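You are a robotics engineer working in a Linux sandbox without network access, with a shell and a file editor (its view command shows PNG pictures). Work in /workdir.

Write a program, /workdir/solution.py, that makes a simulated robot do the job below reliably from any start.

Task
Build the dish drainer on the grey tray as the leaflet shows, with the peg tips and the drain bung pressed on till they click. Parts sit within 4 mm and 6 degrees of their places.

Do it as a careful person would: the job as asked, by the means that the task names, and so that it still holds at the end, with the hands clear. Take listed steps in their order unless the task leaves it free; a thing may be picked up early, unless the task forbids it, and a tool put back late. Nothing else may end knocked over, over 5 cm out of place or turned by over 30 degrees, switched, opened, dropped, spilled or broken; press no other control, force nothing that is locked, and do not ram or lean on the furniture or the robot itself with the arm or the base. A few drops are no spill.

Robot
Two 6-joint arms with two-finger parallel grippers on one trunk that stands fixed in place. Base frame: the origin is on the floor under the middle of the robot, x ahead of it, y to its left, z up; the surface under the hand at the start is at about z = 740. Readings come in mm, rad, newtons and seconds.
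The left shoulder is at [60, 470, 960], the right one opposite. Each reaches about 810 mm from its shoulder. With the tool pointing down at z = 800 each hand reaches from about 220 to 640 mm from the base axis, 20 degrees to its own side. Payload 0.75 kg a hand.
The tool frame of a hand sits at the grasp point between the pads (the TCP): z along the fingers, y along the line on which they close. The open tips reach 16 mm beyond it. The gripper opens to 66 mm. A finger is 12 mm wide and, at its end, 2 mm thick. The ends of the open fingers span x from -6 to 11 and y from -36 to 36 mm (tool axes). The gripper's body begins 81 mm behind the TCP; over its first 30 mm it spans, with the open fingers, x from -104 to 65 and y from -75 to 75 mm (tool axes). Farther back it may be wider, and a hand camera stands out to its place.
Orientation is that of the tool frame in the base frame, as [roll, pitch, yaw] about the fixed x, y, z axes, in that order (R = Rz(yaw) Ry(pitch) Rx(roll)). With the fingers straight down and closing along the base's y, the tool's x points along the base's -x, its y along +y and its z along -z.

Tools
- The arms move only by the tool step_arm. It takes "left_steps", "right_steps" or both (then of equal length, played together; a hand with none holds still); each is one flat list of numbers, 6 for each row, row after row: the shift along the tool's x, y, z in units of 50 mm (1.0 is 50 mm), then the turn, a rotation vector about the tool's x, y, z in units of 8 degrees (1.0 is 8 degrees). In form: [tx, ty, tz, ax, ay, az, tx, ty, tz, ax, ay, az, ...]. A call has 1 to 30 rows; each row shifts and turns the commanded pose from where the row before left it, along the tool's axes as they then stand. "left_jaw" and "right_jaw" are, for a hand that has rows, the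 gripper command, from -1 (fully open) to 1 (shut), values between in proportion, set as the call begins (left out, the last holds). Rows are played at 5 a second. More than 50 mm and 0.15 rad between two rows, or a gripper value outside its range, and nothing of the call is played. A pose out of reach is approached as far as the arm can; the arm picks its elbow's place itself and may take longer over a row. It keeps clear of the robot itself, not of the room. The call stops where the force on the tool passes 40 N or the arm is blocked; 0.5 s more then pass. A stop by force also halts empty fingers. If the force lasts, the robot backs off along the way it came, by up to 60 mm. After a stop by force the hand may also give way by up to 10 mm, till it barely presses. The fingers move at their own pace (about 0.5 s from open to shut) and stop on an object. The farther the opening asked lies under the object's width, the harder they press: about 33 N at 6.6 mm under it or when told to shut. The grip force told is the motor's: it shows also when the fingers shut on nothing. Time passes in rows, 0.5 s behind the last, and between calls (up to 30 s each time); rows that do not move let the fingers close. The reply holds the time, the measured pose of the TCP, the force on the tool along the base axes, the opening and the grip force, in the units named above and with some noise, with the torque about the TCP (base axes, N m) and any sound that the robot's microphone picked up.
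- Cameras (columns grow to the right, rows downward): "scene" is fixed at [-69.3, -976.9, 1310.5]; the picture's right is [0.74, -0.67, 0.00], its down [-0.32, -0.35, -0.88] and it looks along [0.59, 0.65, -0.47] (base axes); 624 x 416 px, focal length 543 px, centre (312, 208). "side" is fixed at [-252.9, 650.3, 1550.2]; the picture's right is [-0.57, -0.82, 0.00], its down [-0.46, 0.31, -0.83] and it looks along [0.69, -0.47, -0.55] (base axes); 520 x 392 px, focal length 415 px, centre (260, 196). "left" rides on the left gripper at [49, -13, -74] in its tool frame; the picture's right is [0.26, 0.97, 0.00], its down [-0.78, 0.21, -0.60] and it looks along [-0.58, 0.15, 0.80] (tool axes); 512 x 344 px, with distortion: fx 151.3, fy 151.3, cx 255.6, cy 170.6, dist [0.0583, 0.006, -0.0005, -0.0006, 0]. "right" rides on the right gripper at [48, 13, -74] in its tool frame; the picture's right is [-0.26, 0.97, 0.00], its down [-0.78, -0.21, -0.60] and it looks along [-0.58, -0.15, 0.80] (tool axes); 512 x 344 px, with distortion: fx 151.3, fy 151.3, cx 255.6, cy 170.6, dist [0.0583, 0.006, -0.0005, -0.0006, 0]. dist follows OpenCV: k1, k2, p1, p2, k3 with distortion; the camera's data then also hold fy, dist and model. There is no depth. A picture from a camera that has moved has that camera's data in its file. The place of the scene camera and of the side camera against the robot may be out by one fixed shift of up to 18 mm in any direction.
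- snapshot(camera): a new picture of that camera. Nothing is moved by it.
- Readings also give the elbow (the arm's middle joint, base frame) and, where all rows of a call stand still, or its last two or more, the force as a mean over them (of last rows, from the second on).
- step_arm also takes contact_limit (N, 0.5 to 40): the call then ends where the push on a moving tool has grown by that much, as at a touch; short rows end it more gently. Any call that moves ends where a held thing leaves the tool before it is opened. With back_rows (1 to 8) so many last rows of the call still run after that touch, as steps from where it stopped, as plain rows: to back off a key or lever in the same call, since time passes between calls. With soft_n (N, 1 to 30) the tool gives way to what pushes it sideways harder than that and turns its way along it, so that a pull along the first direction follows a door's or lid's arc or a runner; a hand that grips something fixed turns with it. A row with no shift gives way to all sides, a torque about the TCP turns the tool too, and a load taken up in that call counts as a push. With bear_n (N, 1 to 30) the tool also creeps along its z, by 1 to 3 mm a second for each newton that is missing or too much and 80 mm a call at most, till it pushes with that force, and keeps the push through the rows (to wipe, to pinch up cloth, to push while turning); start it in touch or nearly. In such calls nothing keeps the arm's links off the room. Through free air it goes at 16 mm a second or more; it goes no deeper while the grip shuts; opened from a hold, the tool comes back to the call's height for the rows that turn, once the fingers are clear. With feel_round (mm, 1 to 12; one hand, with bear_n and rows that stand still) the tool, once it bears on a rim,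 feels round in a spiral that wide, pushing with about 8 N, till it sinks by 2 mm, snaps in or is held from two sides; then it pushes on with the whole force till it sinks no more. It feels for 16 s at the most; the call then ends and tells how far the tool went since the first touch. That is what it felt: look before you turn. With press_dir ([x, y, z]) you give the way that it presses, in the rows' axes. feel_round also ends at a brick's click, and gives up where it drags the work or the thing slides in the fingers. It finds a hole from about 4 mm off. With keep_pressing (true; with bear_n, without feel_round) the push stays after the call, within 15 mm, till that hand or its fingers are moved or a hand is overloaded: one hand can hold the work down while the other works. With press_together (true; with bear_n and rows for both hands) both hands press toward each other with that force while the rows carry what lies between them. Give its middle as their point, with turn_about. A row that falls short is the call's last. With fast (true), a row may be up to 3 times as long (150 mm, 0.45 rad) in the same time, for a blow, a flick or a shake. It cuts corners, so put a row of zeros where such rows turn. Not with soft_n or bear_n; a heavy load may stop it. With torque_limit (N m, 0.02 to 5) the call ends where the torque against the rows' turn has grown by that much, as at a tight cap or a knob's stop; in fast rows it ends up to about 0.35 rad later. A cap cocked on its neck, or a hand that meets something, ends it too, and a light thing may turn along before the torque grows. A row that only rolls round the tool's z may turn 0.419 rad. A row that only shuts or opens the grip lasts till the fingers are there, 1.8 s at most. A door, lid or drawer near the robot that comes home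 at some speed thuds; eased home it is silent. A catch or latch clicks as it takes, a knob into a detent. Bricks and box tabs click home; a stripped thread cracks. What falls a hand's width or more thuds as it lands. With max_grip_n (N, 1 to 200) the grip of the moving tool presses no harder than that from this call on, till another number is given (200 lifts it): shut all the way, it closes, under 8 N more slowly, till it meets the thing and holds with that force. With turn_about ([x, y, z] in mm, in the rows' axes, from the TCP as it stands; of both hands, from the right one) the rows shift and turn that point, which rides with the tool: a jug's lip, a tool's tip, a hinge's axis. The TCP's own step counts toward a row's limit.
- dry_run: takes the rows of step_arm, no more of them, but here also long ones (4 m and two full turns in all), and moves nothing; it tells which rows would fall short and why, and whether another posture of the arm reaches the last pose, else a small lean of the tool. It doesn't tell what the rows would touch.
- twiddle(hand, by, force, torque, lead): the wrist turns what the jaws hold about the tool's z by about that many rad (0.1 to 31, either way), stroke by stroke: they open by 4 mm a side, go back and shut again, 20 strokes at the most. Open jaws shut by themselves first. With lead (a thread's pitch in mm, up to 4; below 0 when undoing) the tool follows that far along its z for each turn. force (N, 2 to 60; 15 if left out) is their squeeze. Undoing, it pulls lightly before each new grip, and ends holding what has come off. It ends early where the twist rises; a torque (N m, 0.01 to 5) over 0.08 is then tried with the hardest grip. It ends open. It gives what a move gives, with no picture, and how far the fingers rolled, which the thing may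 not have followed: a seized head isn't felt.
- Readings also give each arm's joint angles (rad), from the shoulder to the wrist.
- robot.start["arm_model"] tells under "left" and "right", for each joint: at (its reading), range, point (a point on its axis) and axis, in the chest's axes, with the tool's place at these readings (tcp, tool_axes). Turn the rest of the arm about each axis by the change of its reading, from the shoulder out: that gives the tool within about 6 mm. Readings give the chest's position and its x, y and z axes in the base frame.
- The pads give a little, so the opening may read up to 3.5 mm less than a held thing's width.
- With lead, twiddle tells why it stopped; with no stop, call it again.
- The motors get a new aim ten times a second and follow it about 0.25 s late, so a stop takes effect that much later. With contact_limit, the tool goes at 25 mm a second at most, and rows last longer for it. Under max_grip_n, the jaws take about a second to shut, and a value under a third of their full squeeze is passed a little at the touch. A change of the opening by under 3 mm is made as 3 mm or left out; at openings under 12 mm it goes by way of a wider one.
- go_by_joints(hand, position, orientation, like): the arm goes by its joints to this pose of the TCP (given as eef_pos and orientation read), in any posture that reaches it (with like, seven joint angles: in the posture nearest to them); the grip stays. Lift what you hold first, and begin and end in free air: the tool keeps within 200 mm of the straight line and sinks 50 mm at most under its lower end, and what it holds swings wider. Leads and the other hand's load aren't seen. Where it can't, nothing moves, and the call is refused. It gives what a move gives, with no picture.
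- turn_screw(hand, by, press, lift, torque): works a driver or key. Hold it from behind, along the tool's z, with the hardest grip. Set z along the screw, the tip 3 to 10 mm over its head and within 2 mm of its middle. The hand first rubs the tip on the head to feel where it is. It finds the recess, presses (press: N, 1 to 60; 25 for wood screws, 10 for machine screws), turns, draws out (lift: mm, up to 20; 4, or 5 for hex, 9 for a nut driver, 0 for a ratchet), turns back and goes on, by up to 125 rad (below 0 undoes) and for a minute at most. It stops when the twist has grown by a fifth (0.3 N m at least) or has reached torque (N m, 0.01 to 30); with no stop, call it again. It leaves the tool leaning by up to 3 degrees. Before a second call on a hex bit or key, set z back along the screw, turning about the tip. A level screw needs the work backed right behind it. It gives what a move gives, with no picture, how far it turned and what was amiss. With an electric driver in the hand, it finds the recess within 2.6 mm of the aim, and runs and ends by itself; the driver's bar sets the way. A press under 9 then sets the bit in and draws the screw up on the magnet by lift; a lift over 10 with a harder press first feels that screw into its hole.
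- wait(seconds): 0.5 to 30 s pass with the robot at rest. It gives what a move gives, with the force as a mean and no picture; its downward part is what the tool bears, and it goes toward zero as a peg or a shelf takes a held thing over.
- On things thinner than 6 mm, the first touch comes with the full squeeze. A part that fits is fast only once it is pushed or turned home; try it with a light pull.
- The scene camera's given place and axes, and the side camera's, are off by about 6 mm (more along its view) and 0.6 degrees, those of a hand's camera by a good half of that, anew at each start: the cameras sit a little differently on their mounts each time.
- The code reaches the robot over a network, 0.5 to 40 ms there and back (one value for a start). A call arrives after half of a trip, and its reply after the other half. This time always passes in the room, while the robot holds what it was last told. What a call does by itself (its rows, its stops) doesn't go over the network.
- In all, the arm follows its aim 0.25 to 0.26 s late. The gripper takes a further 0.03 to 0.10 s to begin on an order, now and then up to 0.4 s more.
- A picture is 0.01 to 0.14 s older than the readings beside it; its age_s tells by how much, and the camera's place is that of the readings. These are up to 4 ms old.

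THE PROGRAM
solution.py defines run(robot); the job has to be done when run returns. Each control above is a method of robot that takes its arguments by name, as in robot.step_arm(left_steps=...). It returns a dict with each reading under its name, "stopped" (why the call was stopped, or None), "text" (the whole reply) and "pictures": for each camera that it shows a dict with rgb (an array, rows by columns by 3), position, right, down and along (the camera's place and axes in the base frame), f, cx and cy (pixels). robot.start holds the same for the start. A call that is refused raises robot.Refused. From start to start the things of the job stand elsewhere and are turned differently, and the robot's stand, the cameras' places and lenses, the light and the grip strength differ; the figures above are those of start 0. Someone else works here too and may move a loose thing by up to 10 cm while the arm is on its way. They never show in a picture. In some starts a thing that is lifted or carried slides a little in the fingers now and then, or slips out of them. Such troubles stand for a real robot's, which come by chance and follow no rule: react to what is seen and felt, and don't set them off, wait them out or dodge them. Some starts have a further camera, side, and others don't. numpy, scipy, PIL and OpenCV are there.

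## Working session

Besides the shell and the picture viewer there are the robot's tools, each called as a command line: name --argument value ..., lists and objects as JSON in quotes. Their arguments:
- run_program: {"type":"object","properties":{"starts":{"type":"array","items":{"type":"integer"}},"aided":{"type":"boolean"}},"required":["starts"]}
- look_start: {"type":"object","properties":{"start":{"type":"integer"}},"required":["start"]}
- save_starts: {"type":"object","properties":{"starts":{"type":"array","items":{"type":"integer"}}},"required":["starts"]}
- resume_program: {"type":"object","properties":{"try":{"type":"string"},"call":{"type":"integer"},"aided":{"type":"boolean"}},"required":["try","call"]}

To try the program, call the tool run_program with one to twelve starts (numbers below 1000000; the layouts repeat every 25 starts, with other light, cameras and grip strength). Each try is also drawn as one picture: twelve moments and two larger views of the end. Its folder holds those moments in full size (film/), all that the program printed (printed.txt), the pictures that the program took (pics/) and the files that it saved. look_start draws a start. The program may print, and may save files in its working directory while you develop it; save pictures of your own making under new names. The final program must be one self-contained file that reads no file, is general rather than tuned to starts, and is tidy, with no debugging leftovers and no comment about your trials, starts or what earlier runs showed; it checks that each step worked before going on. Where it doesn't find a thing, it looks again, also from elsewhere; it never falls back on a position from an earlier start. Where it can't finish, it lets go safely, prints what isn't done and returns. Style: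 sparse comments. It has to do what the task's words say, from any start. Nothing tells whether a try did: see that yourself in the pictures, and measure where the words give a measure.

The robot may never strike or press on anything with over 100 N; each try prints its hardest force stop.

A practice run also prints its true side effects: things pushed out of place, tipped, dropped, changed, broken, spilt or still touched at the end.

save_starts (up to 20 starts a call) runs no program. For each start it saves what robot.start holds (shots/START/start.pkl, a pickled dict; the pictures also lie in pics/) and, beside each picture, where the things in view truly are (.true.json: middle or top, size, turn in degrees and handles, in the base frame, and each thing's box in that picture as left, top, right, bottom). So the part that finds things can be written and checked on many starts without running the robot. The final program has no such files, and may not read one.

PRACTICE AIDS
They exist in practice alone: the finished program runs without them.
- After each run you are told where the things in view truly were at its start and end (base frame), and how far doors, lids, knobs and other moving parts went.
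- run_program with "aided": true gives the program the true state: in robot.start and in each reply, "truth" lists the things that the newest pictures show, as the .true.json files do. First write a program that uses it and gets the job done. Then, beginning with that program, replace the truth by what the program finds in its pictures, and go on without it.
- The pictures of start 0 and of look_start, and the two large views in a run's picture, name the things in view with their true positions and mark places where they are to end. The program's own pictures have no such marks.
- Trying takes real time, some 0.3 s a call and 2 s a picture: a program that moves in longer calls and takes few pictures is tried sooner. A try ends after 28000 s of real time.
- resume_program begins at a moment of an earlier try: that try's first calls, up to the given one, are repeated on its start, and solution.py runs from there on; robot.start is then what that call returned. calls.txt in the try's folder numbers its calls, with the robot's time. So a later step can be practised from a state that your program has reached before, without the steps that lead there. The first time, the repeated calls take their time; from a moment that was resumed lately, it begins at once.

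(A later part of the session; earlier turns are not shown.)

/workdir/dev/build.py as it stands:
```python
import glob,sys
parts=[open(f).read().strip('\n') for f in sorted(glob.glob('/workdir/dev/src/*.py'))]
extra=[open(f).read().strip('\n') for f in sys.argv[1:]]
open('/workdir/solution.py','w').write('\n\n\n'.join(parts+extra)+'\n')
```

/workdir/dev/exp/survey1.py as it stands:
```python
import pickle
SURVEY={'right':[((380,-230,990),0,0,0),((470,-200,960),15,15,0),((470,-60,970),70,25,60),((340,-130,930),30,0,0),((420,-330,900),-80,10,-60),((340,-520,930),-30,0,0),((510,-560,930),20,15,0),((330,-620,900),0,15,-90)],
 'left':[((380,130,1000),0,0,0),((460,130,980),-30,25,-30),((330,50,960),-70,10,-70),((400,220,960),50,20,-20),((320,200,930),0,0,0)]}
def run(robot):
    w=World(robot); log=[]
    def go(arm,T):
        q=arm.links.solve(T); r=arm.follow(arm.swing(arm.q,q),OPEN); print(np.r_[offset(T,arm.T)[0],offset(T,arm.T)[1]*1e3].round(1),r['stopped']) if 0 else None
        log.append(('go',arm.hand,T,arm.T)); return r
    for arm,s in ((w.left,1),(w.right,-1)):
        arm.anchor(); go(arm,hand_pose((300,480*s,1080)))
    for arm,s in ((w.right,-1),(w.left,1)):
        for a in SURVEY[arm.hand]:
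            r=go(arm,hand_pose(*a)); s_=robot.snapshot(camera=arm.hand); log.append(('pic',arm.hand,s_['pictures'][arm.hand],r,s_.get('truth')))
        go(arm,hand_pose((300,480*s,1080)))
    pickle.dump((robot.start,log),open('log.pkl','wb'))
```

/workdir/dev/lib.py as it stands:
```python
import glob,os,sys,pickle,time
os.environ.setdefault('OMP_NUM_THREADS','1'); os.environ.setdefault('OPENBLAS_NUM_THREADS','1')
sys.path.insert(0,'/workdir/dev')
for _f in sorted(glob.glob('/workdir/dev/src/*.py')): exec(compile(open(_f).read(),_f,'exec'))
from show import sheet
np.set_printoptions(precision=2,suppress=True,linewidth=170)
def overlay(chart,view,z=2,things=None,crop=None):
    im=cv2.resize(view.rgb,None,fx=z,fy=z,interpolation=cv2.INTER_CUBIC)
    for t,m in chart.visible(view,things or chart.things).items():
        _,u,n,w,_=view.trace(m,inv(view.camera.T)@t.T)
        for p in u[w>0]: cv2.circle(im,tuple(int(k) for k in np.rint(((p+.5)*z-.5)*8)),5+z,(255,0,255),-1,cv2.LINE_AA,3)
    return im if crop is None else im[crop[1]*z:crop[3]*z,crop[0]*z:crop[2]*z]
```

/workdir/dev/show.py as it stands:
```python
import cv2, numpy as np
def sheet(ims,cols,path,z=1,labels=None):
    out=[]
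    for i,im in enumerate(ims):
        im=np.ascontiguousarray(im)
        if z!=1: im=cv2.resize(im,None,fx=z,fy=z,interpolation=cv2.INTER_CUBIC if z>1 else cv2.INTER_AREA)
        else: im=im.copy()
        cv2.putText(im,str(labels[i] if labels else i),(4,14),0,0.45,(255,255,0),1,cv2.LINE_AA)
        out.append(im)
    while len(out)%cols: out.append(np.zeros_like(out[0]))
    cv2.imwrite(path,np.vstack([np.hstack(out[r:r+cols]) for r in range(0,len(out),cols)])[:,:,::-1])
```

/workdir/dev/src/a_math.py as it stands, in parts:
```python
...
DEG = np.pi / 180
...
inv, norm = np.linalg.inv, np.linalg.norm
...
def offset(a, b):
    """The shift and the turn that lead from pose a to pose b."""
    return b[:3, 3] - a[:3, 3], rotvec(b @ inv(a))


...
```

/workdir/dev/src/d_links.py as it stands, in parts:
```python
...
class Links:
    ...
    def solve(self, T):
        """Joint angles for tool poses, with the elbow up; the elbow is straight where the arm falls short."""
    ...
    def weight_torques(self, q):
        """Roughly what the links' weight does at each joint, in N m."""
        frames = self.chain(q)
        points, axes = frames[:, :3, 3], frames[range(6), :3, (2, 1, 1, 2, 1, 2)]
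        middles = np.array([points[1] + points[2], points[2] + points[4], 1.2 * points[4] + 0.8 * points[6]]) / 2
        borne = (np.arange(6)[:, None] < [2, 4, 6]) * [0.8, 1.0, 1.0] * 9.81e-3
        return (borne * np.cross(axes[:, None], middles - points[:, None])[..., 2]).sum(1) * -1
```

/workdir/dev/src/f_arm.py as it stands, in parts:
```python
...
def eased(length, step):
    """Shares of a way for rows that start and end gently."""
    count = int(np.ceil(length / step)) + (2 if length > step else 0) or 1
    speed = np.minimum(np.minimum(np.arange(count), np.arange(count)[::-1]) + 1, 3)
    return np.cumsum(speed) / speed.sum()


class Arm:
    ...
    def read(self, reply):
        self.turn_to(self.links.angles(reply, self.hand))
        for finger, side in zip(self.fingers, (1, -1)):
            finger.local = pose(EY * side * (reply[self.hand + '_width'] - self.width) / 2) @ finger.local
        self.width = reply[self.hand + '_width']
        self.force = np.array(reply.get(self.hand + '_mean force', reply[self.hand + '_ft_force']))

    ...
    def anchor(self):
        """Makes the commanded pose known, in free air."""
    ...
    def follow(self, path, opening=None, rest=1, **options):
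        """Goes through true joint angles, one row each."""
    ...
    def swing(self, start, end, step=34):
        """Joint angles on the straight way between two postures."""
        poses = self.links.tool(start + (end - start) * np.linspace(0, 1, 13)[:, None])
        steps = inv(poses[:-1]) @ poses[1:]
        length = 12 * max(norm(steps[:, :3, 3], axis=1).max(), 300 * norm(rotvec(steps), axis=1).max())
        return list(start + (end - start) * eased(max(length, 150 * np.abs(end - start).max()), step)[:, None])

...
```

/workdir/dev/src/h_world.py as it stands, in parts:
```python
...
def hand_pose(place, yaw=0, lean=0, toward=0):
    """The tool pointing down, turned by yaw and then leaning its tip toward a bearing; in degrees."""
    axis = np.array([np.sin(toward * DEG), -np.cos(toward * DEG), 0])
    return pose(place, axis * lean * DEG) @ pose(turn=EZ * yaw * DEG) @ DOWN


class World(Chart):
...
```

```bash
cd /workdir; sed -i 's/        return (borne \* np.cross(axes\[:, None\], middles - points\[:, None\])\[..., 2\]).sum(1) \* -1/        return (borne * np.cross(middles - points[:6, None], axes[:, None])[..., 2]).sum(1)/' dev/src/d_links.py; python dev/build.py dev/exp/survey1.py; python - <<'EOF'
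import sys; sys.path.insert(0,'/workdir/dev')
from lib import *
exec(open('dev/exp/survey1.py').read())
s=pickle.load(open(f'shots/0/start.pkl','rb'))
class R:
    start=s
    def snapshot(self,camera): return s
    def go_by_joints(self,**k): print(k); return s
    def step_arm(self,**k):
        r=np.array(k.get('left_steps') or k['right_steps']).reshape(-1,6); print(len(r),norm(r[:,:3],axis=1).max()*50,norm(r[:,3:],axis=1).max()*8*DEG); return s
w=World(R())
for h in SURVEY:
    for a in SURVEY[h]: q=getattr(w,h).links.solve(hand_pose(*a)); print(q,getattr(w,h).links.weight_torques(q))
w.right.anchor(); w.right.follow(w.right.swing(w.right.q,w.right.links.solve(hand_pose(*SURVEY['right'][4]))))
for L in (30,50,70,100,140,200,400,800): print(L,len(eased(L,34)),np.diff(np.r_[0,eased(L,34)]).max()*L)
EOF
```

```text
[ 0.64  0.16  1.61 -0.    1.38  0.64] [0.   6.82 4.33 0.   0.   0.  ]
[ 0.65  0.34  1.46 -0.17  1.13  0.44] [ 0.    8.15  4.46  0.12  0.15 -0.  ]
[ 0.74  0.52  1.18  0.15  1.03 -0.53] [ 0.    9.43  4.69 -0.1   0.31 -0.  ]
[ 0.88  0.34  1.55 -0.    1.25  0.36] [0.   7.85 4.19 0.   0.   0.  ]
[ 0.46  0.21  1.87 -0.2   1.06  1.95] [ 0.    6.69  3.88  0.12 -0.   -0.  ]
[-0.18 -0.14  2.18 -0.    1.1   0.35] [ 0.    4.33  3.94 -0.    0.    0.  ]
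[-0.22  0.25  1.71  0.07  0.93 -0.61] [ 0.    7.36  4.28 -0.04  0.2   0.  ]
[-0.35 -0.06  2.24 -0.32  0.9  -0.16] [0.   4.65 3.7  0.16 0.03 0.  ]
[-0.82  0.38  1.24  0.    1.52 -0.82] [ 0.    8.35  4.41 -0.    0.    0.  ]
[-0.74  0.31  1.48  0.11  0.93 -0.26] [ 0.    8.15  4.63 -0.07  0.32  0.  ]
[-0.98  0.4   1.36 -0.04  1.21  0.25] [0.   8.49 4.47 0.03 0.13 0.  ]
[-0.69  0.06  1.88  0.15  0.88 -1.64] [ 0.    6.19  4.37 -0.08  0.25  0.  ]
[-0.8   0.14  1.84  0.    1.16 -0.8 ] [0.   6.4  4.05 0.   0.   0.  ]
{'hand': 'right', 'position': [325.09489600471335, -262.59223803573684, 1062.1801857730393], 'like': [0.6634016370582123, -0.08412357452109928, 0.0, 1.661500754036529, 0.0008580641292424407, 1.5517360350437632, 0.6616564484281732], 'orientation': [3.133247746644892, 0.009318641843328646, -3.1398973478528887]}
17 14.48020940292301 0.10580683172942949
30 1 30.0
50 4 16.666666666666668
70 5 23.333333333333332
100 5 33.33333333333333
140 7 28.00000000000001
200 8 33.33333333333335
400 14 33.33333333333335
800 26 33.33333333333339
```

```bash
cd /workdir; python - <<'EOF'
p='/workdir/dev/src/f_arm.py'; s=open(p).read()
s=s.replace('''    count = int(np.ceil(length / step)) + (2 if length > step else 0) or 1
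''','''    count = int(length / step) + 1 + (length > 0.5 * step) + (length > 2 * step)
''')
open(p,'w').write(s)
EOF
python dev/build.py dev/exp/survey1.py; python -c "
import sys; sys.path.insert(0,'/workdir/dev')
from lib import *
for L in (0,16,18,33,50,67,70,100,140,200,400,800): print(L,len(eased(L,34)),np.diff(np.r_[0,eased(L,34)]).max()*L)"
```

```text
0 1 0.0
16 1 16.0
18 2 9.0
33 2 16.5
50 3 25.0
67 3 33.5
70 5 23.333333333333332
100 5 33.33333333333333
140 7 28.00000000000001
200 8 33.33333333333335
400 14 33.33333333333335
800 26 33.33333333333339
```

run_program --starts '[0,1,7,10,12,13,16,17,18,19,21,24]' --aided true

```text
start 0: the program ran to its end; ended at 55 s after 34 calls; force stops 0; side effects: none; picture: runs/006_start0/film.png
truly, at the start (base frame, mm): drainer tray middle [470.0, -260.0, 761.0], turned -90.0 degrees; hoop rail middle [470.0, -465.0, 761.0], turned 0.0 degrees; hoop rail middle [470.0, -521.0, 761.0], turned 0.0 degrees; peg rail middle [470.0, -579.0, 762.0], turned 0.0 degrees; plate hoop middle [556.0, 135.0, 800.0], turned -90.0 degrees; plate hoop middle [556.0, 101.0, 800.0], turned -90.0 degrees; plate hoop middle [556.0, 67.0, 800.0], turned -90.0 degrees; plate hoop middle [556.0, 33.0, 800.0], turned -90.0 degrees; plate hoop middle [556.0, -1.0, 800.0], turned -90.0 degrees; plate hoop middle [556.0, -35.0, 800.0], turned -90.0 degrees; glass peg middle [430.0, 115.0, 813.0], turned -90.0 degrees; glass peg middle [430.0, 50.0, 813.0], turned -90.0 degrees; glass peg middle [430.0, -15.0, 813.0], turned -90.0 degrees; cutlery cup middle [625.0, -664.0, 786.0], turned 60.0 degrees; lift out strainer middle [482.0, -671.0, 795.0], turned 29.0 degrees; peg tip middle [384.0, -56.0, 759.0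], turned -99.0 degrees
truly, at the end (base frame, mm): drainer tray middle [470.0, -260.0, 761.0], turned -90.0 degrees; hoop rail middle [470.0, -465.0, 761.0], turned 0.0 degrees; hoop rail middle [470.0, -521.0, 761.0], turned 0.0 degrees; peg rail middle [470.0, -579.0, 762.0], turned 0.0 degrees; plate hoop middle [556.0, 135.0, 800.0], turned -90.0 degrees; plate hoop middle [556.0, 101.0, 800.0], turned -90.0 degrees; plate hoop middle [556.0, 67.0, 800.0], turned -90.0 degrees; plate hoop middle [556.0, 33.0, 800.0], turned -90.0 degrees; plate hoop middle [556.0, -1.0, 800.0], turned -90.0 degrees; plate hoop middle [556.0, -35.0, 800.0], turned -90.0 degrees; glass peg middle [430.0, 115.0, 813.0], turned -90.0 degrees; glass peg middle [430.0, 50.0, 813.0], turned -90.0 degrees; glass peg middle [430.0, -15.0, 813.0], turned -90.0 degrees; cutlery cup middle [625.0, -664.0, 786.0], turned 60.0 degrees; lift out strainer middle [482.0, -671.0, 795.0], turned 29.0 degrees; peg tip middle [384.0, -56.0, 759.0], turned -99.0 degrees

start 1: the program ran to its end; ended at 56 s after 34 calls; force stops 0; side effects: none; picture: runs/006_start1/film.png
truly, at the start (base frame, mm): drainer tray middle [476.0, -207.0, 761.0], turned -10.0 degrees; hoop rail middle [474.0, -383.0, 761.0], turned 2.0 degrees; hoop rail middle [476.0, -438.0, 761.0], turned 2.0 degrees; peg rail middle [478.0, -496.0, 762.0], turned 2.0 degrees; plate hoop middle [536.0, 220.0, 800.0], turned -88.0 degrees; plate hoop middle [538.0, 186.0, 800.0], turned -88.0 degrees; plate hoop middle [539.0, 152.0, 800.0], turned -88.0 degrees; plate hoop middle [540.0, 118.0, 800.0], turned -88.0 degrees; plate hoop middle [542.0, 84.0, 800.0], turned -88.0 degrees; plate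 hoop middle [543.0, 51.0, 800.0], turned -88.0 degrees; glass peg middle [411.0, 195.0, 813.0], turned -88.0 degrees; glass peg middle [414.0, 131.0, 813.0], turned -88.0 degrees; glass peg middle [416.0, 66.0, 813.0], turned -88.0 degrees; cutlery cup middle [642.0, -564.0, 786.0], turned 158.0 degrees; lift out strainer middle [326.0, -565.0, 795.0], turned -159.0 degrees; peg tip middle [345.0, 232.0, 759.0], turned -129.0 degrees
truly, at the end (base frame, mm): drainer tray middle [476.0, -207.0, 761.0], turned -10.0 degrees; hoop rail middle [474.0, -383.0, 761.0], turned 2.0 degrees; hoop rail middle [476.0, -438.0, 761.0], turned 2.0 degrees; peg rail middle [478.0, -496.0, 762.0], turned 2.0 degrees; plate hoop middle [536.0, 220.0, 800.0], turned -88.0 degrees; plate hoop middle [538.0, 186.0, 800.0], turned -88.0 degrees; plate hoop middle [539.0, 152.0, 800.0], turned -88.0 degrees; plate hoop middle [540.0, 118.0, 800.0], turned -88.0 degrees; plate hoop middle [542.0, 84.0, 800.0], turned -88.0 degrees; plate hoop middle [543.0, 51.0, 800.0], turned -88.0 degrees; glass peg middle [411.0, 195.0, 813.0], turned -88.0 degrees; glass peg middle [414.0, 131.0, 813.0], turned -88.0 degrees; glass peg middle [416.0, 66.0, 813.0], turned -88.0 degrees; cutlery cup middle [642.0, -564.0, 786.0], turned 158.0 degrees; lift out strainer middle [326.0, -565.0, 795.0], turned -159.0 degrees; peg tip middle [345.0, 232.0, 759.0], turned -129.0 degrees

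start 7: the program ran to its end; ended at 56 s after 34 calls; force stops 0; side effects: none; picture: runs/006_start7/film.png
truly, at the start (base frame, mm): drainer tray middle [470.0, -260.0, 761.0], turned -90.0 degrees; hoop rail middle [516.0, -471.0, 761.0], turned 176.0 degrees; hoop rail middle [470.0, -521.0, 761.0], turned 0.0 degrees; peg rail middle [470.0, -579.0, 762.0], turned 0.0 degrees; plate hoop middle [556.0, 135.0, 800.0], turned -90.0 degrees; plate hoop middle [556.0, 101.0, 800.0], turned -90.0 degrees; plate hoop middle [556.0, 67.0, 800.0], turned -90.0 degrees; plate hoop middle [556.0, 33.0, 800.0], turned -90.0 degrees; plate hoop middle [556.0, -1.0, 800.0], turned -90.0 degrees; plate hoop middle [556.0, -35.0, 800.0], turned -90.0 degrees; glass peg middle [430.0, 115.0, 813.0], turned -90.0 degrees; glass peg middle [430.0, 50.0, 813.0], turned -90.0 degrees; glass peg middle [430.0, -15.0, 813.0], turned -90.0 degrees; cutlery cup middle [656.0, -667.0, 781.0], turned 138.0 degrees; lift out strainer middle [470.0, -655.0, 795.0], turned -90.0 degrees; peg tip middle [347.0, -72.0, 759.0], turned 89.0 degrees
truly, at the end (base frame, mm): drainer tray middle [470.0, -260.0, 761.0], turned -90.0 degrees; hoop rail middle [516.0, -471.0, 761.0], turned 176.0 degrees; hoop rail middle [470.0, -521.0, 761.0], turned 0.0 degrees; peg rail middle [470.0, -579.0, 762.0], turned 0.0 degrees; plate hoop middle [556.0, 135.0, 800.0], turned -90.0 degrees; plate hoop middle [556.0, 101.0, 800.0], turned -90.0 degrees; plate hoop middle [556.0, 67.0, 800.0], turned -90.0 degrees; plate hoop middle [556.0, 33.0, 800.0], turned -90.0 degrees; plate hoop middle [556.0, -1.0, 800.0], turned -90.0 degrees; plate hoop middle [556.0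, -35.0, 800.0], turned -90.0 degrees; glass peg middle [430.0, 115.0, 813.0], turned -90.0 degrees; glass peg middle [430.0, 50.0, 813.0], turned -90.0 degrees; glass peg middle [430.0, -15.0, 813.0], turned -90.0 degrees; cutlery cup middle [656.0, -667.0, 781.0], turned 138.0 degrees; lift out strainer middle [470.0, -655.0, 795.0], turned -90.0 degrees; peg tip middle [347.0, -72.0, 759.0], turned 89.0 degrees

start 10: the program ran to its end; ended at 57 s after 34 calls; force stops 0; side effects: none; picture: runs/006_start10/film.png
truly, at the start (base frame, mm): drainer tray middle [477.0, -266.0, 761.0], turned -90.0 degrees; hoop rail middle [276.0, -279.0, 751.0], turned 87.0 degrees; hoop rail middle [504.0, -535.0, 761.0], turned 177.0 degrees; peg rail middle [478.0, -585.0, 762.0], turned 0.0 degrees; plate hoop middle [561.0, 129.0, 800.0], turned -90.0 degrees; plate hoop middle [561.0, 95.0, 800.0], turned -90.0 degrees; plate hoop middle [562.0, 61.0, 800.0], turned -90.0 degrees; plate hoop middle [562.0, 27.0, 800.0], turned -90.0 degrees; plate hoop middle [562.0, -7.0, 800.0], turned -90.0 degrees; plate hoop middle [562.0, -41.0, 800.0], turned -90.0 degrees; glass peg middle [435.0, 109.0, 813.0], turned -90.0 degrees; glass peg middle [436.0, 44.0, 813.0], turned -90.0 degrees; glass peg middle [436.0, -21.0, 813.0], turned -90.0 degrees; cutlery cup middle [640.0, -666.0, 786.0], turned -71.0 degrees; lift out strainer middle [410.0, -662.0, 795.0], turned -3.0 degrees; peg tip middle [317.0, -72.0, 759.0], turned 167.0 degrees
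truly, at the end (base frame, mm): drainer tray middle [477.0, -266.0, 761.0], turned -90.0 degrees; hoop rail middle [276.0, -279.0, 751.0], turned 87.0 degrees; hoop rail middle [504.0, -535.0, 761.0], turned 177.0 degrees; peg rail middle [478.0, -585.0, 762.0], turned 0.0 degrees; plate hoop middle [561.0, 129.0, 800.0], turned -90.0 degrees; plate hoop middle [561.0, 95.0, 800.0], turned -90.0 degrees; plate hoop middle [562.0, 61.0, 800.0], turned -90.0 degrees; plate hoop middle [562.0, 27.0, 800.0], turned -90.0 degrees; plate hoop middle [562.0, -7.0, 800.0], turned -90.0 degrees; plate hoop middle [562.0, -41.0, 800.0], turned -90.0 degrees; glass peg middle [435.0, 109.0, 813.0], turned -90.0 degrees; glass peg middle [436.0, 44.0, 813.0], turned -90.0 degrees; glass peg middle [436.0, -21.0, 813.0], turned -90.0 degrees; cutlery cup middle [640.0, -666.0, 786.0], turned -71.0 degrees; lift out strainer middle [410.0, -662.0, 795.0], turned -3.0 degrees; peg tip middle [317.0, -72.0, 759.0], turned 167.0 degrees

start 12: the program ran to its end; ended at 56 s after 34 calls; force stops 0; side effects: none; picture: runs/006_start12/film.png
truly, at the start (base frame, mm): drainer tray middle [417.0, -267.0, 761.0], turned -90.0 degrees; hoop rail middle [417.0, -472.0, 761.0], turned 0.0 degrees; hoop rail middle [417.0, -528.0, 761.0], turned 0.0 degrees; peg rail middle [417.0, -586.0, 762.0], turned 0.0 degrees; plate hoop middle [503.0, 128.0, 800.0], turned -90.0 degrees; plate hoop middle [503.0, 94.0, 800.0], turned -90.0 degrees; plate hoop middle [503.0, 60.0, 800.0], turned -90.0 degrees; plate hoop middle [503.0, 26.0, 800.0], turned -90.0 degrees; plate hoop middle [503.0, -8.0, 800.0], turned -90.0 degrees; plate hoop middle [503.0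, -42.0, 800.0], turned -90.0 degrees; glass peg middle [377.0, 108.0, 813.0], turned -90.0 degrees; glass peg middle [377.0, 43.0, 813.0], turned -90.0 degrees; glass peg middle [377.0, -22.0, 813.0], turned -90.0 degrees; cutlery cup middle [517.0, -662.0, 786.0], turned -90.0 degrees; lift out strainer middle [269.0, -357.0, 795.0], turned 2.0 degrees; peg tip middle [265.0, -69.0, 759.0], turned -53.0 degrees
truly, at the end (base frame, mm): drainer tray middle [417.0, -267.0, 761.0], turned -90.0 degrees; hoop rail middle [417.0, -472.0, 761.0], turned 0.0 degrees; hoop rail middle [417.0, -528.0, 761.0], turned 0.0 degrees; peg rail middle [417.0, -586.0, 762.0], turned 0.0 degrees; plate hoop middle [503.0, 128.0, 800.0], turned -90.0 degrees; plate hoop middle [503.0, 94.0, 800.0], turned -90.0 degrees; plate hoop middle [503.0, 60.0, 800.0], turned -90.0 degrees; plate hoop middle [503.0, 26.0, 800.0], turned -90.0 degrees; plate hoop middle [503.0, -8.0, 800.0], turned -90.0 degrees; plate hoop middle [503.0, -42.0, 800.0], turned -90.0 degrees; glass peg middle [377.0, 108.0, 813.0], turned -90.0 degrees; glass peg middle [377.0, 43.0, 813.0], turned -90.0 degrees; glass peg middle [377.0, -22.0, 813.0], turned -90.0 degrees; cutlery cup middle [517.0, -662.0, 786.0], turned -90.0 degrees; lift out strainer middle [269.0, -357.0, 795.0], turned 2.0 degrees; peg tip middle [265.0, -69.0, 759.0], turned -53.0 degrees

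start 13: the program ran to its end; ended at 56 s after 34 calls; force stops 0; side effects: none; picture: runs/006_start13/film.png
truly, at the start (base frame, mm): drainer tray middle [440.0, -194.0, 761.0], turned 1.0 degrees; hoop rail middle [470.0, -365.0, 761.0], turned 0.0 degrees; hoop rail middle [281.0, -523.0, 751.0], turned -90.0 degrees; peg rail middle [470.0, -479.0, 762.0], turned 0.0 degrees; plate hoop middle [556.0, 235.0, 800.0], turned -90.0 degrees; plate hoop middle [556.0, 201.0, 800.0], turned -90.0 degrees; plate hoop middle [556.0, 167.0, 800.0], turned -90.0 degrees; plate hoop middle [556.0, 133.0, 800.0], turned -90.0 degrees; plate hoop middle [556.0, 99.0, 800.0], turned -90.0 degrees; plate hoop middle [556.0, 65.0, 800.0], turned -90.0 degrees; glass peg middle [430.0, 215.0, 813.0], turned -90.0 degrees; glass peg middle [430.0, 150.0, 813.0], turned -90.0 degrees; glass peg middle [430.0, 85.0, 813.0], turned -90.0 degrees; cutlery cup middle [613.0, -545.0, 786.0], turned -97.0 degrees; lift out strainer middle [470.0, -555.0, 795.0], turned -90.0 degrees; peg tip middle [316.0, 147.0, 759.0], turned 10.0 degrees
truly, at the end (base frame, mm): drainer tray middle [440.0, -194.0, 761.0], turned 1.0 degrees; hoop rail middle [470.0, -365.0, 761.0], turned 0.0 degrees; hoop rail middle [281.0, -523.0, 751.0], turned -90.0 degrees; peg rail middle [470.0, -479.0, 762.0], turned 0.0 degrees; plate hoop middle [556.0, 235.0, 800.0], turned -90.0 degrees; plate hoop middle [556.0, 201.0, 800.0], turned -90.0 degrees; plate hoop middle [556.0, 167.0, 800.0], turned -90.0 degrees; plate hoop middle [556.0, 133.0, 800.0], turned -90.0 degrees; plate hoop middle [556.0, 99.0, 800.0], turned -90.0 degrees; plate hoop middle [556.0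, 65.0, 800.0], turned -90.0 degrees; glass peg middle [430.0, 215.0, 813.0], turned -90.0 degrees; glass peg middle [430.0, 150.0, 813.0], turned -90.0 degrees; glass peg middle [430.0, 85.0, 813.0], turned -90.0 degrees; cutlery cup middle [613.0, -545.0, 786.0], turned -97.0 degrees; lift out strainer middle [470.0, -555.0, 795.0], turned -90.0 degrees; peg tip middle [316.0, 147.0, 759.0], turned 10.0 degrees

start 16: the program ran to its end; ended at 56 s after 34 calls; force stops 0; side effects: none; picture: runs/006_start16/film.png
truly, at the start (base frame, mm): drainer tray middle [437.0, -270.0, 761.0], turned -87.0 degrees; hoop rail middle [410.0, -468.0, 761.0], turned -1.0 degrees; hoop rail middle [410.0, -524.0, 761.0], turned -1.0 degrees; peg rail middle [409.0, -582.0, 762.0], turned -1.0 degrees; plate hoop middle [504.0, 131.0, 800.0], turned -91.0 degrees; plate hoop middle [504.0, 97.0, 800.0], turned -91.0 degrees; plate hoop middle [503.0, 63.0, 800.0], turned -91.0 degrees; plate hoop middle [503.0, 29.0, 800.0], turned -91.0 degrees; plate hoop middle [502.0, -5.0, 800.0], turned -91.0 degrees; plate hoop middle [502.0, -39.0, 800.0], turned -91.0 degrees; glass peg middle [378.0, 112.0, 813.0], turned -91.0 degrees; glass peg middle [377.0, 47.0, 813.0], turned -91.0 degrees; glass peg middle [376.0, -18.0, 813.0], turned -91.0 degrees; cutlery cup middle [588.0, -664.0, 783.0], turned 77.0 degrees; lift out strainer middle [483.0, -654.0, 795.0], turned -80.0 degrees; peg tip middle [277.0, -174.0, 759.0], turned 4.0 degrees
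truly, at the end (base frame, mm): drainer tray middle [437.0, -270.0, 761.0], turned -87.0 degrees; hoop rail middle [410.0, -468.0, 761.0], turned -1.0 degrees; hoop rail middle [410.0, -524.0, 761.0], turned -1.0 degrees; peg rail middle [409.0, -582.0, 762.0], turned -1.0 degrees; plate hoop middle [504.0, 131.0, 800.0], turned -91.0 degrees; plate hoop middle [504.0, 97.0, 800.0], turned -91.0 degrees; plate hoop middle [503.0, 63.0, 800.0], turned -91.0 degrees; plate hoop middle [503.0, 29.0, 800.0], turned -91.0 degrees; plate hoop middle [502.0, -5.0, 800.0], turned -91.0 degrees; plate hoop middle [502.0, -39.0, 800.0], turned -91.0 degrees; glass peg middle [378.0, 112.0, 813.0], turned -91.0 degrees; glass peg middle [377.0, 47.0, 813.0], turned -91.0 degrees; glass peg middle [376.0, -18.0, 813.0], turned -91.0 degrees; cutlery cup middle [588.0, -664.0, 783.0], turned 77.0 degrees; lift out strainer middle [483.0, -654.0, 795.0], turned -80.0 degrees; peg tip middle [277.0, -174.0, 759.0], turned 4.0 degrees

start 17: the program ran to its end; ended at 56 s after 34 calls; force stops 0; side effects: none; picture: runs/006_start17/film.png
truly, at the start (base frame, mm): drainer tray middle [474.0, -258.0, 761.0], turned -91.0 degrees; hoop rail middle [471.0, -463.0, 761.0], turned -1.0 degrees; hoop rail middle [471.0, -519.0, 761.0], turned -1.0 degrees; peg rail middle [454.0, -581.0, 762.0], turned -176.0 degrees; plate hoop middle [566.0, 135.0, 800.0], turned -91.0 degrees; plate hoop middle [566.0, 101.0, 800.0], turned -91.0 degrees; plate hoop middle [565.0, 67.0, 800.0], turned -91.0 degrees; plate hoop middle [565.0, 33.0, 800.0], turned -91.0 degrees; plate hoop middle [564.0, -1.0, 800.0], turned -91.0 degrees; plate hoop middle [564.0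, -35.0, 800.0], turned -91.0 degrees; glass peg middle [440.0, 117.0, 813.0], turned -91.0 degrees; glass peg middle [439.0, 52.0, 813.0], turned -91.0 degrees; glass peg middle [438.0, -13.0, 813.0], turned -91.0 degrees; cutlery cup middle [655.0, -645.0, 781.0], turned 106.0 degrees; lift out strainer middle [398.0, -662.0, 795.0], turned -49.0 degrees; peg tip middle [275.0, -62.0, 749.0], turned 130.0 degrees
truly, at the end (base frame, mm): drainer tray middle [474.0, -258.0, 761.0], turned -91.0 degrees; hoop rail middle [471.0, -463.0, 761.0], turned -1.0 degrees; hoop rail middle [471.0, -519.0, 761.0], turned -1.0 degrees; peg rail middle [454.0, -581.0, 762.0], turned -176.0 degrees; plate hoop middle [566.0, 135.0, 800.0], turned -91.0 degrees; plate hoop middle [566.0, 101.0, 800.0], turned -91.0 degrees; plate hoop middle [565.0, 67.0, 800.0], turned -91.0 degrees; plate hoop middle [565.0, 33.0, 800.0], turned -91.0 degrees; plate hoop middle [564.0, -1.0, 800.0], turned -91.0 degrees; plate hoop middle [564.0, -35.0, 800.0], turned -91.0 degrees; glass peg middle [440.0, 117.0, 813.0], turned -91.0 degrees; glass peg middle [439.0, 52.0, 813.0], turned -91.0 degrees; glass peg middle [438.0, -13.0, 813.0], turned -91.0 degrees; cutlery cup middle [655.0, -645.0, 781.0], turned 106.0 degrees; lift out strainer middle [398.0, -662.0, 795.0], turned -49.0 degrees; peg tip middle [275.0, -62.0, 749.0], turned 130.0 degrees

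start 18: the program ran to its end; ended at 57 s after 34 calls; force stops 0; side effects: none; picture: runs/006_start18/film.png
truly, at the start (base frame, mm): drainer tray middle [437.0, -250.0, 761.0], turned 89.0 degrees; hoop rail middle [470.0, -465.0, 761.0], turned 0.0 degrees; hoop rail middle [470.0, -521.0, 761.0], turned 0.0 degrees; peg rail middle [470.0, -579.0, 762.0], turned 0.0 degrees; plate hoop middle [556.0, 135.0, 800.0], turned -90.0 degrees; plate hoop middle [556.0, 101.0, 800.0], turned -90.0 degrees; plate hoop middle [556.0, 67.0, 800.0], turned -90.0 degrees; plate hoop middle [556.0, 33.0, 800.0], turned -90.0 degrees; plate hoop middle [556.0, -1.0, 800.0], turned -90.0 degrees; plate hoop middle [556.0, -35.0, 800.0], turned -90.0 degrees; glass peg middle [430.0, 115.0, 813.0], turned -90.0 degrees; glass peg middle [430.0, 50.0, 813.0], turned -90.0 degrees; glass peg middle [430.0, -15.0, 813.0], turned -90.0 degrees; cutlery cup middle [601.0, -659.0, 786.0], turned 77.0 degrees; lift out strainer middle [381.0, -640.0, 795.0], turned -154.0 degrees; peg tip middle [293.0, 89.0, 749.0], turned 90.0 degrees
truly, at the end (base frame, mm): drainer tray middle [437.0, -250.0, 761.0], turned 89.0 degrees; hoop rail middle [470.0, -465.0, 761.0], turned 0.0 degrees; hoop rail middle [470.0, -521.0, 761.0], turned 0.0 degrees; peg rail middle [470.0, -579.0, 762.0], turned 0.0 degrees; plate hoop middle [556.0, 135.0, 800.0], turned -90.0 degrees; plate hoop middle [556.0, 101.0, 800.0], turned -90.0 degrees; plate hoop middle [556.0, 67.0, 800.0], turned -90.0 degrees; plate hoop middle [556.0, 33.0, 800.0], turned -90.0 degrees; plate hoop middle [556.0, -1.0, 800.0], turned -90.0 degrees; plate hoop middle [556.0, -35.0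, 800.0], turned -90.0 degrees; glass peg middle [430.0, 115.0, 813.0], turned -90.0 degrees; glass peg middle [430.0, 50.0, 813.0], turned -90.0 degrees; glass peg middle [430.0, -15.0, 813.0], turned -90.0 degrees; cutlery cup middle [601.0, -659.0, 786.0], turned 77.0 degrees; lift out strainer middle [381.0, -640.0, 795.0], turned -154.0 degrees; peg tip middle [293.0, 89.0, 749.0], turned 90.0 degrees

start 19: the program ran to its end; ended at 58 s after 34 calls; force stops 0; side effects: none; picture: runs/006_start19/film.png
truly, at the start (base frame, mm): drainer tray middle [465.0, -61.0, 761.0], turned 3.0 degrees; hoop rail middle [470.0, -315.0, 761.0], turned 0.0 degrees; hoop rail middle [397.0, -249.0, 761.0], turned 180.0 degrees; peg rail middle [470.0, -429.0, 762.0], turned 0.0 degrees; plate hoop middle [556.0, 285.0, 800.0], turned -90.0 degrees; plate hoop middle [556.0, 251.0, 800.0], turned -90.0 degrees; plate hoop middle [556.0, 217.0, 800.0], turned -90.0 degrees; plate hoop middle [556.0, 183.0, 800.0], turned -90.0 degrees; plate hoop middle [556.0, 149.0, 800.0], turned -90.0 degrees; plate hoop middle [556.0, 115.0, 800.0], turned -90.0 degrees; glass peg middle [430.0, 265.0, 813.0], turned -90.0 degrees; glass peg middle [430.0, 200.0, 813.0], turned -90.0 degrees; glass peg middle [430.0, 135.0, 813.0], turned -90.0 degrees; cutlery cup middle [319.0, -498.0, 786.0], turned 56.0 degrees; lift out strainer middle [502.0, -491.0, 795.0], turned -166.0 degrees; peg tip middle [325.0, 262.0, 759.0], turned 52.0 degrees
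truly, at the end (base frame, mm): drainer tray middle [465.0, -61.0, 761.0], turned 3.0 degrees; hoop rail middle [470.0, -315.0, 761.0], turned 0.0 degrees; hoop rail middle [397.0, -249.0, 761.0], turned 180.0 degrees; peg rail middle [470.0, -429.0, 762.0], turned 0.0 degrees; plate hoop middle [556.0, 285.0, 800.0], turned -90.0 degrees; plate hoop middle [556.0, 251.0, 800.0], turned -90.0 degrees; plate hoop middle [556.0, 217.0, 800.0], turned -90.0 degrees; plate hoop middle [556.0, 183.0, 800.0], turned -90.0 degrees; plate hoop middle [556.0, 149.0, 800.0], turned -90.0 degrees; plate hoop middle [556.0, 115.0, 800.0], turned -90.0 degrees; glass peg middle [430.0, 265.0, 813.0], turned -90.0 degrees; glass peg middle [430.0, 200.0, 813.0], turned -90.0 degrees; glass peg middle [430.0, 135.0, 813.0], turned -90.0 degrees; cutlery cup middle [319.0, -498.0, 786.0], turned 56.0 degrees; lift out strainer middle [502.0, -491.0, 795.0], turned -166.0 degrees; peg tip middle [325.0, 262.0, 759.0], turned 52.0 degrees

start 21: the program ran to its end; ended at 56 s after 34 calls; force stops 0; side effects: none; picture: runs/006_start21/film.png
truly, at the start (base frame, mm): drainer tray middle [474.0, -158.0, 761.0], turned -91.0 degrees; hoop rail middle [471.0, -363.0, 761.0], turned -1.0 degrees; hoop rail middle [294.0, -325.0, 751.0], turned -90.0 degrees; peg rail middle [470.0, -477.0, 762.0], turned -1.0 degrees; plate hoop middle [564.0, 236.0, 800.0], turned -91.0 degrees; plate hoop middle [564.0, 202.0, 800.0], turned -91.0 degrees; plate hoop middle [564.0, 168.0, 800.0], turned -91.0 degrees; plate hoop middle [563.0, 134.0, 800.0], turned -91.0 degrees; plate hoop middle [563.0, 100.0, 800.0], turned -91.0 degrees; plate hoop middle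 [562.0, 66.0, 800.0], turned -91.0 degrees; glass peg middle [438.0, 217.0, 813.0], turned -91.0 degrees; glass peg middle [437.0, 152.0, 813.0], turned -91.0 degrees; glass peg middle [437.0, 87.0, 813.0], turned -91.0 degrees; cutlery cup middle [653.0, -562.0, 782.0], turned -51.0 degrees; lift out strainer middle [313.0, -564.0, 795.0], turned -17.0 degrees; peg tip middle [328.0, 170.0, 759.0], turned 51.0 degrees
truly, at the end (base frame, mm): drainer tray middle [474.0, -158.0, 761.0], turned -91.0 degrees; hoop rail middle [471.0, -363.0, 761.0], turned -1.0 degrees; hoop rail middle [294.0, -325.0, 751.0], turned -90.0 degrees; peg rail middle [470.0, -477.0, 762.0], turned -1.0 degrees; plate hoop middle [564.0, 236.0, 800.0], turned -91.0 degrees; plate hoop middle [564.0, 202.0, 800.0], turned -91.0 degrees; plate hoop middle [564.0, 168.0, 800.0], turned -91.0 degrees; plate hoop middle [563.0, 134.0, 800.0], turned -91.0 degrees; plate hoop middle [563.0, 100.0, 800.0], turned -91.0 degrees; plate hoop middle [562.0, 66.0, 800.0], turned -91.0 degrees; glass peg middle [438.0, 217.0, 813.0], turned -91.0 degrees; glass peg middle [437.0, 152.0, 813.0], turned -91.0 degrees; glass peg middle [437.0, 87.0, 813.0], turned -91.0 degrees; cutlery cup middle [653.0, -562.0, 782.0], turned -51.0 degrees; lift out strainer middle [313.0, -564.0, 795.0], turned -17.0 degrees; peg tip middle [328.0, 170.0, 759.0], turned 51.0 degrees

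start 24: the program ran to its end; ended at 56 s after 34 calls; force stops 0; side effects: none; picture: runs/006_start24/film.png
truly, at the start (base frame, mm): drainer tray middle [463.0, -260.0, 761.0], turned -90.0 degrees; hoop rail middle [462.0, -465.0, 761.0], turned 0.0 degrees; hoop rail middle [277.0, -604.0, 751.0], turned -89.0 degrees; peg rail middle [462.0, -579.0, 762.0], turned 0.0 degrees; plate hoop middle [550.0, 134.0, 800.0], turned -90.0 degrees; plate hoop middle [550.0, 100.0, 800.0], turned -90.0 degrees; plate hoop middle [550.0, 66.0, 800.0], turned -90.0 degrees; plate hoop middle [549.0, 32.0, 800.0], turned -90.0 degrees; plate hoop middle [549.0, -2.0, 800.0], turned -90.0 degrees; plate hoop middle [549.0, -36.0, 800.0], turned -90.0 degrees; glass peg middle [424.0, 115.0, 813.0], turned -90.0 degrees; glass peg middle [423.0, 50.0, 813.0], turned -90.0 degrees; glass peg middle [423.0, -15.0, 813.0], turned -90.0 degrees; cutlery cup middle [582.0, -670.0, 786.0], turned 7.0 degrees; lift out strainer middle [370.0, -656.0, 795.0], turned 133.0 degrees; peg tip middle [334.0, -12.0, 759.0], turned 81.0 degrees
truly, at the end (base frame, mm): drainer tray middle [463.0, -260.0, 761.0], turned -90.0 degrees; hoop rail middle [462.0, -465.0, 761.0], turned 0.0 degrees; hoop rail middle [277.0, -604.0, 751.0], turned -89.0 degrees; peg rail middle [462.0, -579.0, 762.0], turned 0.0 degrees; plate hoop middle [550.0, 134.0, 800.0], turned -90.0 degrees; plate hoop middle [550.0, 100.0, 800.0], turned -90.0 degrees; plate hoop middle [550.0, 66.0, 800.0], turned -90.0 degrees; plate hoop middle [549.0, 32.0, 800.0], turned -90.0 degrees; plate hoop middle [549.0, -2.0, 800.0], turned -90.0 degrees; plate hoop middle [549.0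, -36.0, 800.0], turned -90.0 degrees; glass peg middle [424.0, 115.0, 813.0], turned -90.0 degrees; glass peg middle [423.0, 50.0, 813.0], turned -90.0 degrees; glass peg middle [423.0, -15.0, 813.0], turned -90.0 degrees; cutlery cup middle [582.0, -670.0, 786.0], turned 7.0 degrees; lift out strainer middle [370.0, -656.0, 795.0], turned 133.0 degrees; peg tip middle [334.0, -12.0, 759.0], turned 81.0 degrees
```

```bash
cd /workdir
python - <<'EOF'
import sys; sys.path.insert(0,'/workdir/dev')
from lib import *
E=[]
for d in glob.glob('runs/006_*'):
    s,log=pickle.load(open(d+'/log.pkl','rb'))
    E.append([np.r_[offset(l[2],l[3])[0],offset(l[2],l[3])[1]*1e3] for l in log if l[0]=='go'])
E=np.array(E); print(np.c_[E.mean(0),E.std(0)].round(1))
s,log=pickle.load(open('runs/006_start13/log.pkl','rb'))
sheet([l[2]['rgb'] for l in log if l[0]=='pic'][:12],3,'dev/v/a.png',1)
EOF
```

```text
[[ 0.4  0.  -1.1 -1.3  3.9  1.   0.9  0.8  0.5  1.1  2.   1.9]
 [-0.2  0.2 -0.9  1.2  3.5 -0.8  0.8  0.6  1.   1.1  3.1  1.7]
 [ 0.2  0.2 -0.3 -0.4 -1.6  0.5  0.5  0.6  0.9  1.5  2.7  2.4]
 [ 0.8  0.2 -0.5 -0.1 -2.1 -0.   0.8  0.9  0.9  2.1  1.6  2.3]
 [ 0.6  0.6 -0.2  2.1 -0.6 -0.7  0.8  0.7  0.6  1.4  1.9  2.1]
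 [-0.1 -0.7 -0.5 -2.5 -0.2  0.5  0.6  0.8  0.5  2.   2.3  2.1]
 [ 0.  -0.2 -0.3 -1.5 -0.5  2.2  0.6  0.6  0.6  1.3  2.4  1.4]
 [-1.1  0.5 -0.8  2.1  4.6 -1.9  1.   0.5  0.4  1.9  2.5  2.4]
 [ 0.8  0.1  0.1  1.2 -2.4 -1.7  0.8  0.8  0.9  1.9  2.3  2.8]
 [-0.   0.1 -0.3 -0.5  0.3  2.6  1.   0.7  0.8  1.4  2.8  2.4]
 [-0.4  0.3 -0.2  0.9  3.9 -0.8  1.2  0.5  1.1  2.3  3.1  1.8]
 [ 0.5 -0.4 -0.2  0.5 -1.9  0.3  0.9  0.9  0.7  1.8  2.   3.4]
 [ 0.7  0.2 -0.3  0.8 -2.8 -0.1  0.5  0.5  0.9  2.5  1.9  2.6]
 [ 0.1 -0.2 -0.4  1.9  0.8  0.9  0.9  0.4  0.9  2.9  1.2  3. ]
 [ 0.5  0.1 -0.7  1.5 -1.9 -2.2  0.7  0.4  1.   1.7  2.2  2.7]
 [-0.1 -0.5 -0.1 -0.4  1.6  2.2  0.7  0.7  0.6  1.9  2.6  3.9]
 [-0.5 -0.3 -1.2 -0.2  3.7  0.8  0.9  0.8  1.1  1.4  3.3  2.4]]
```

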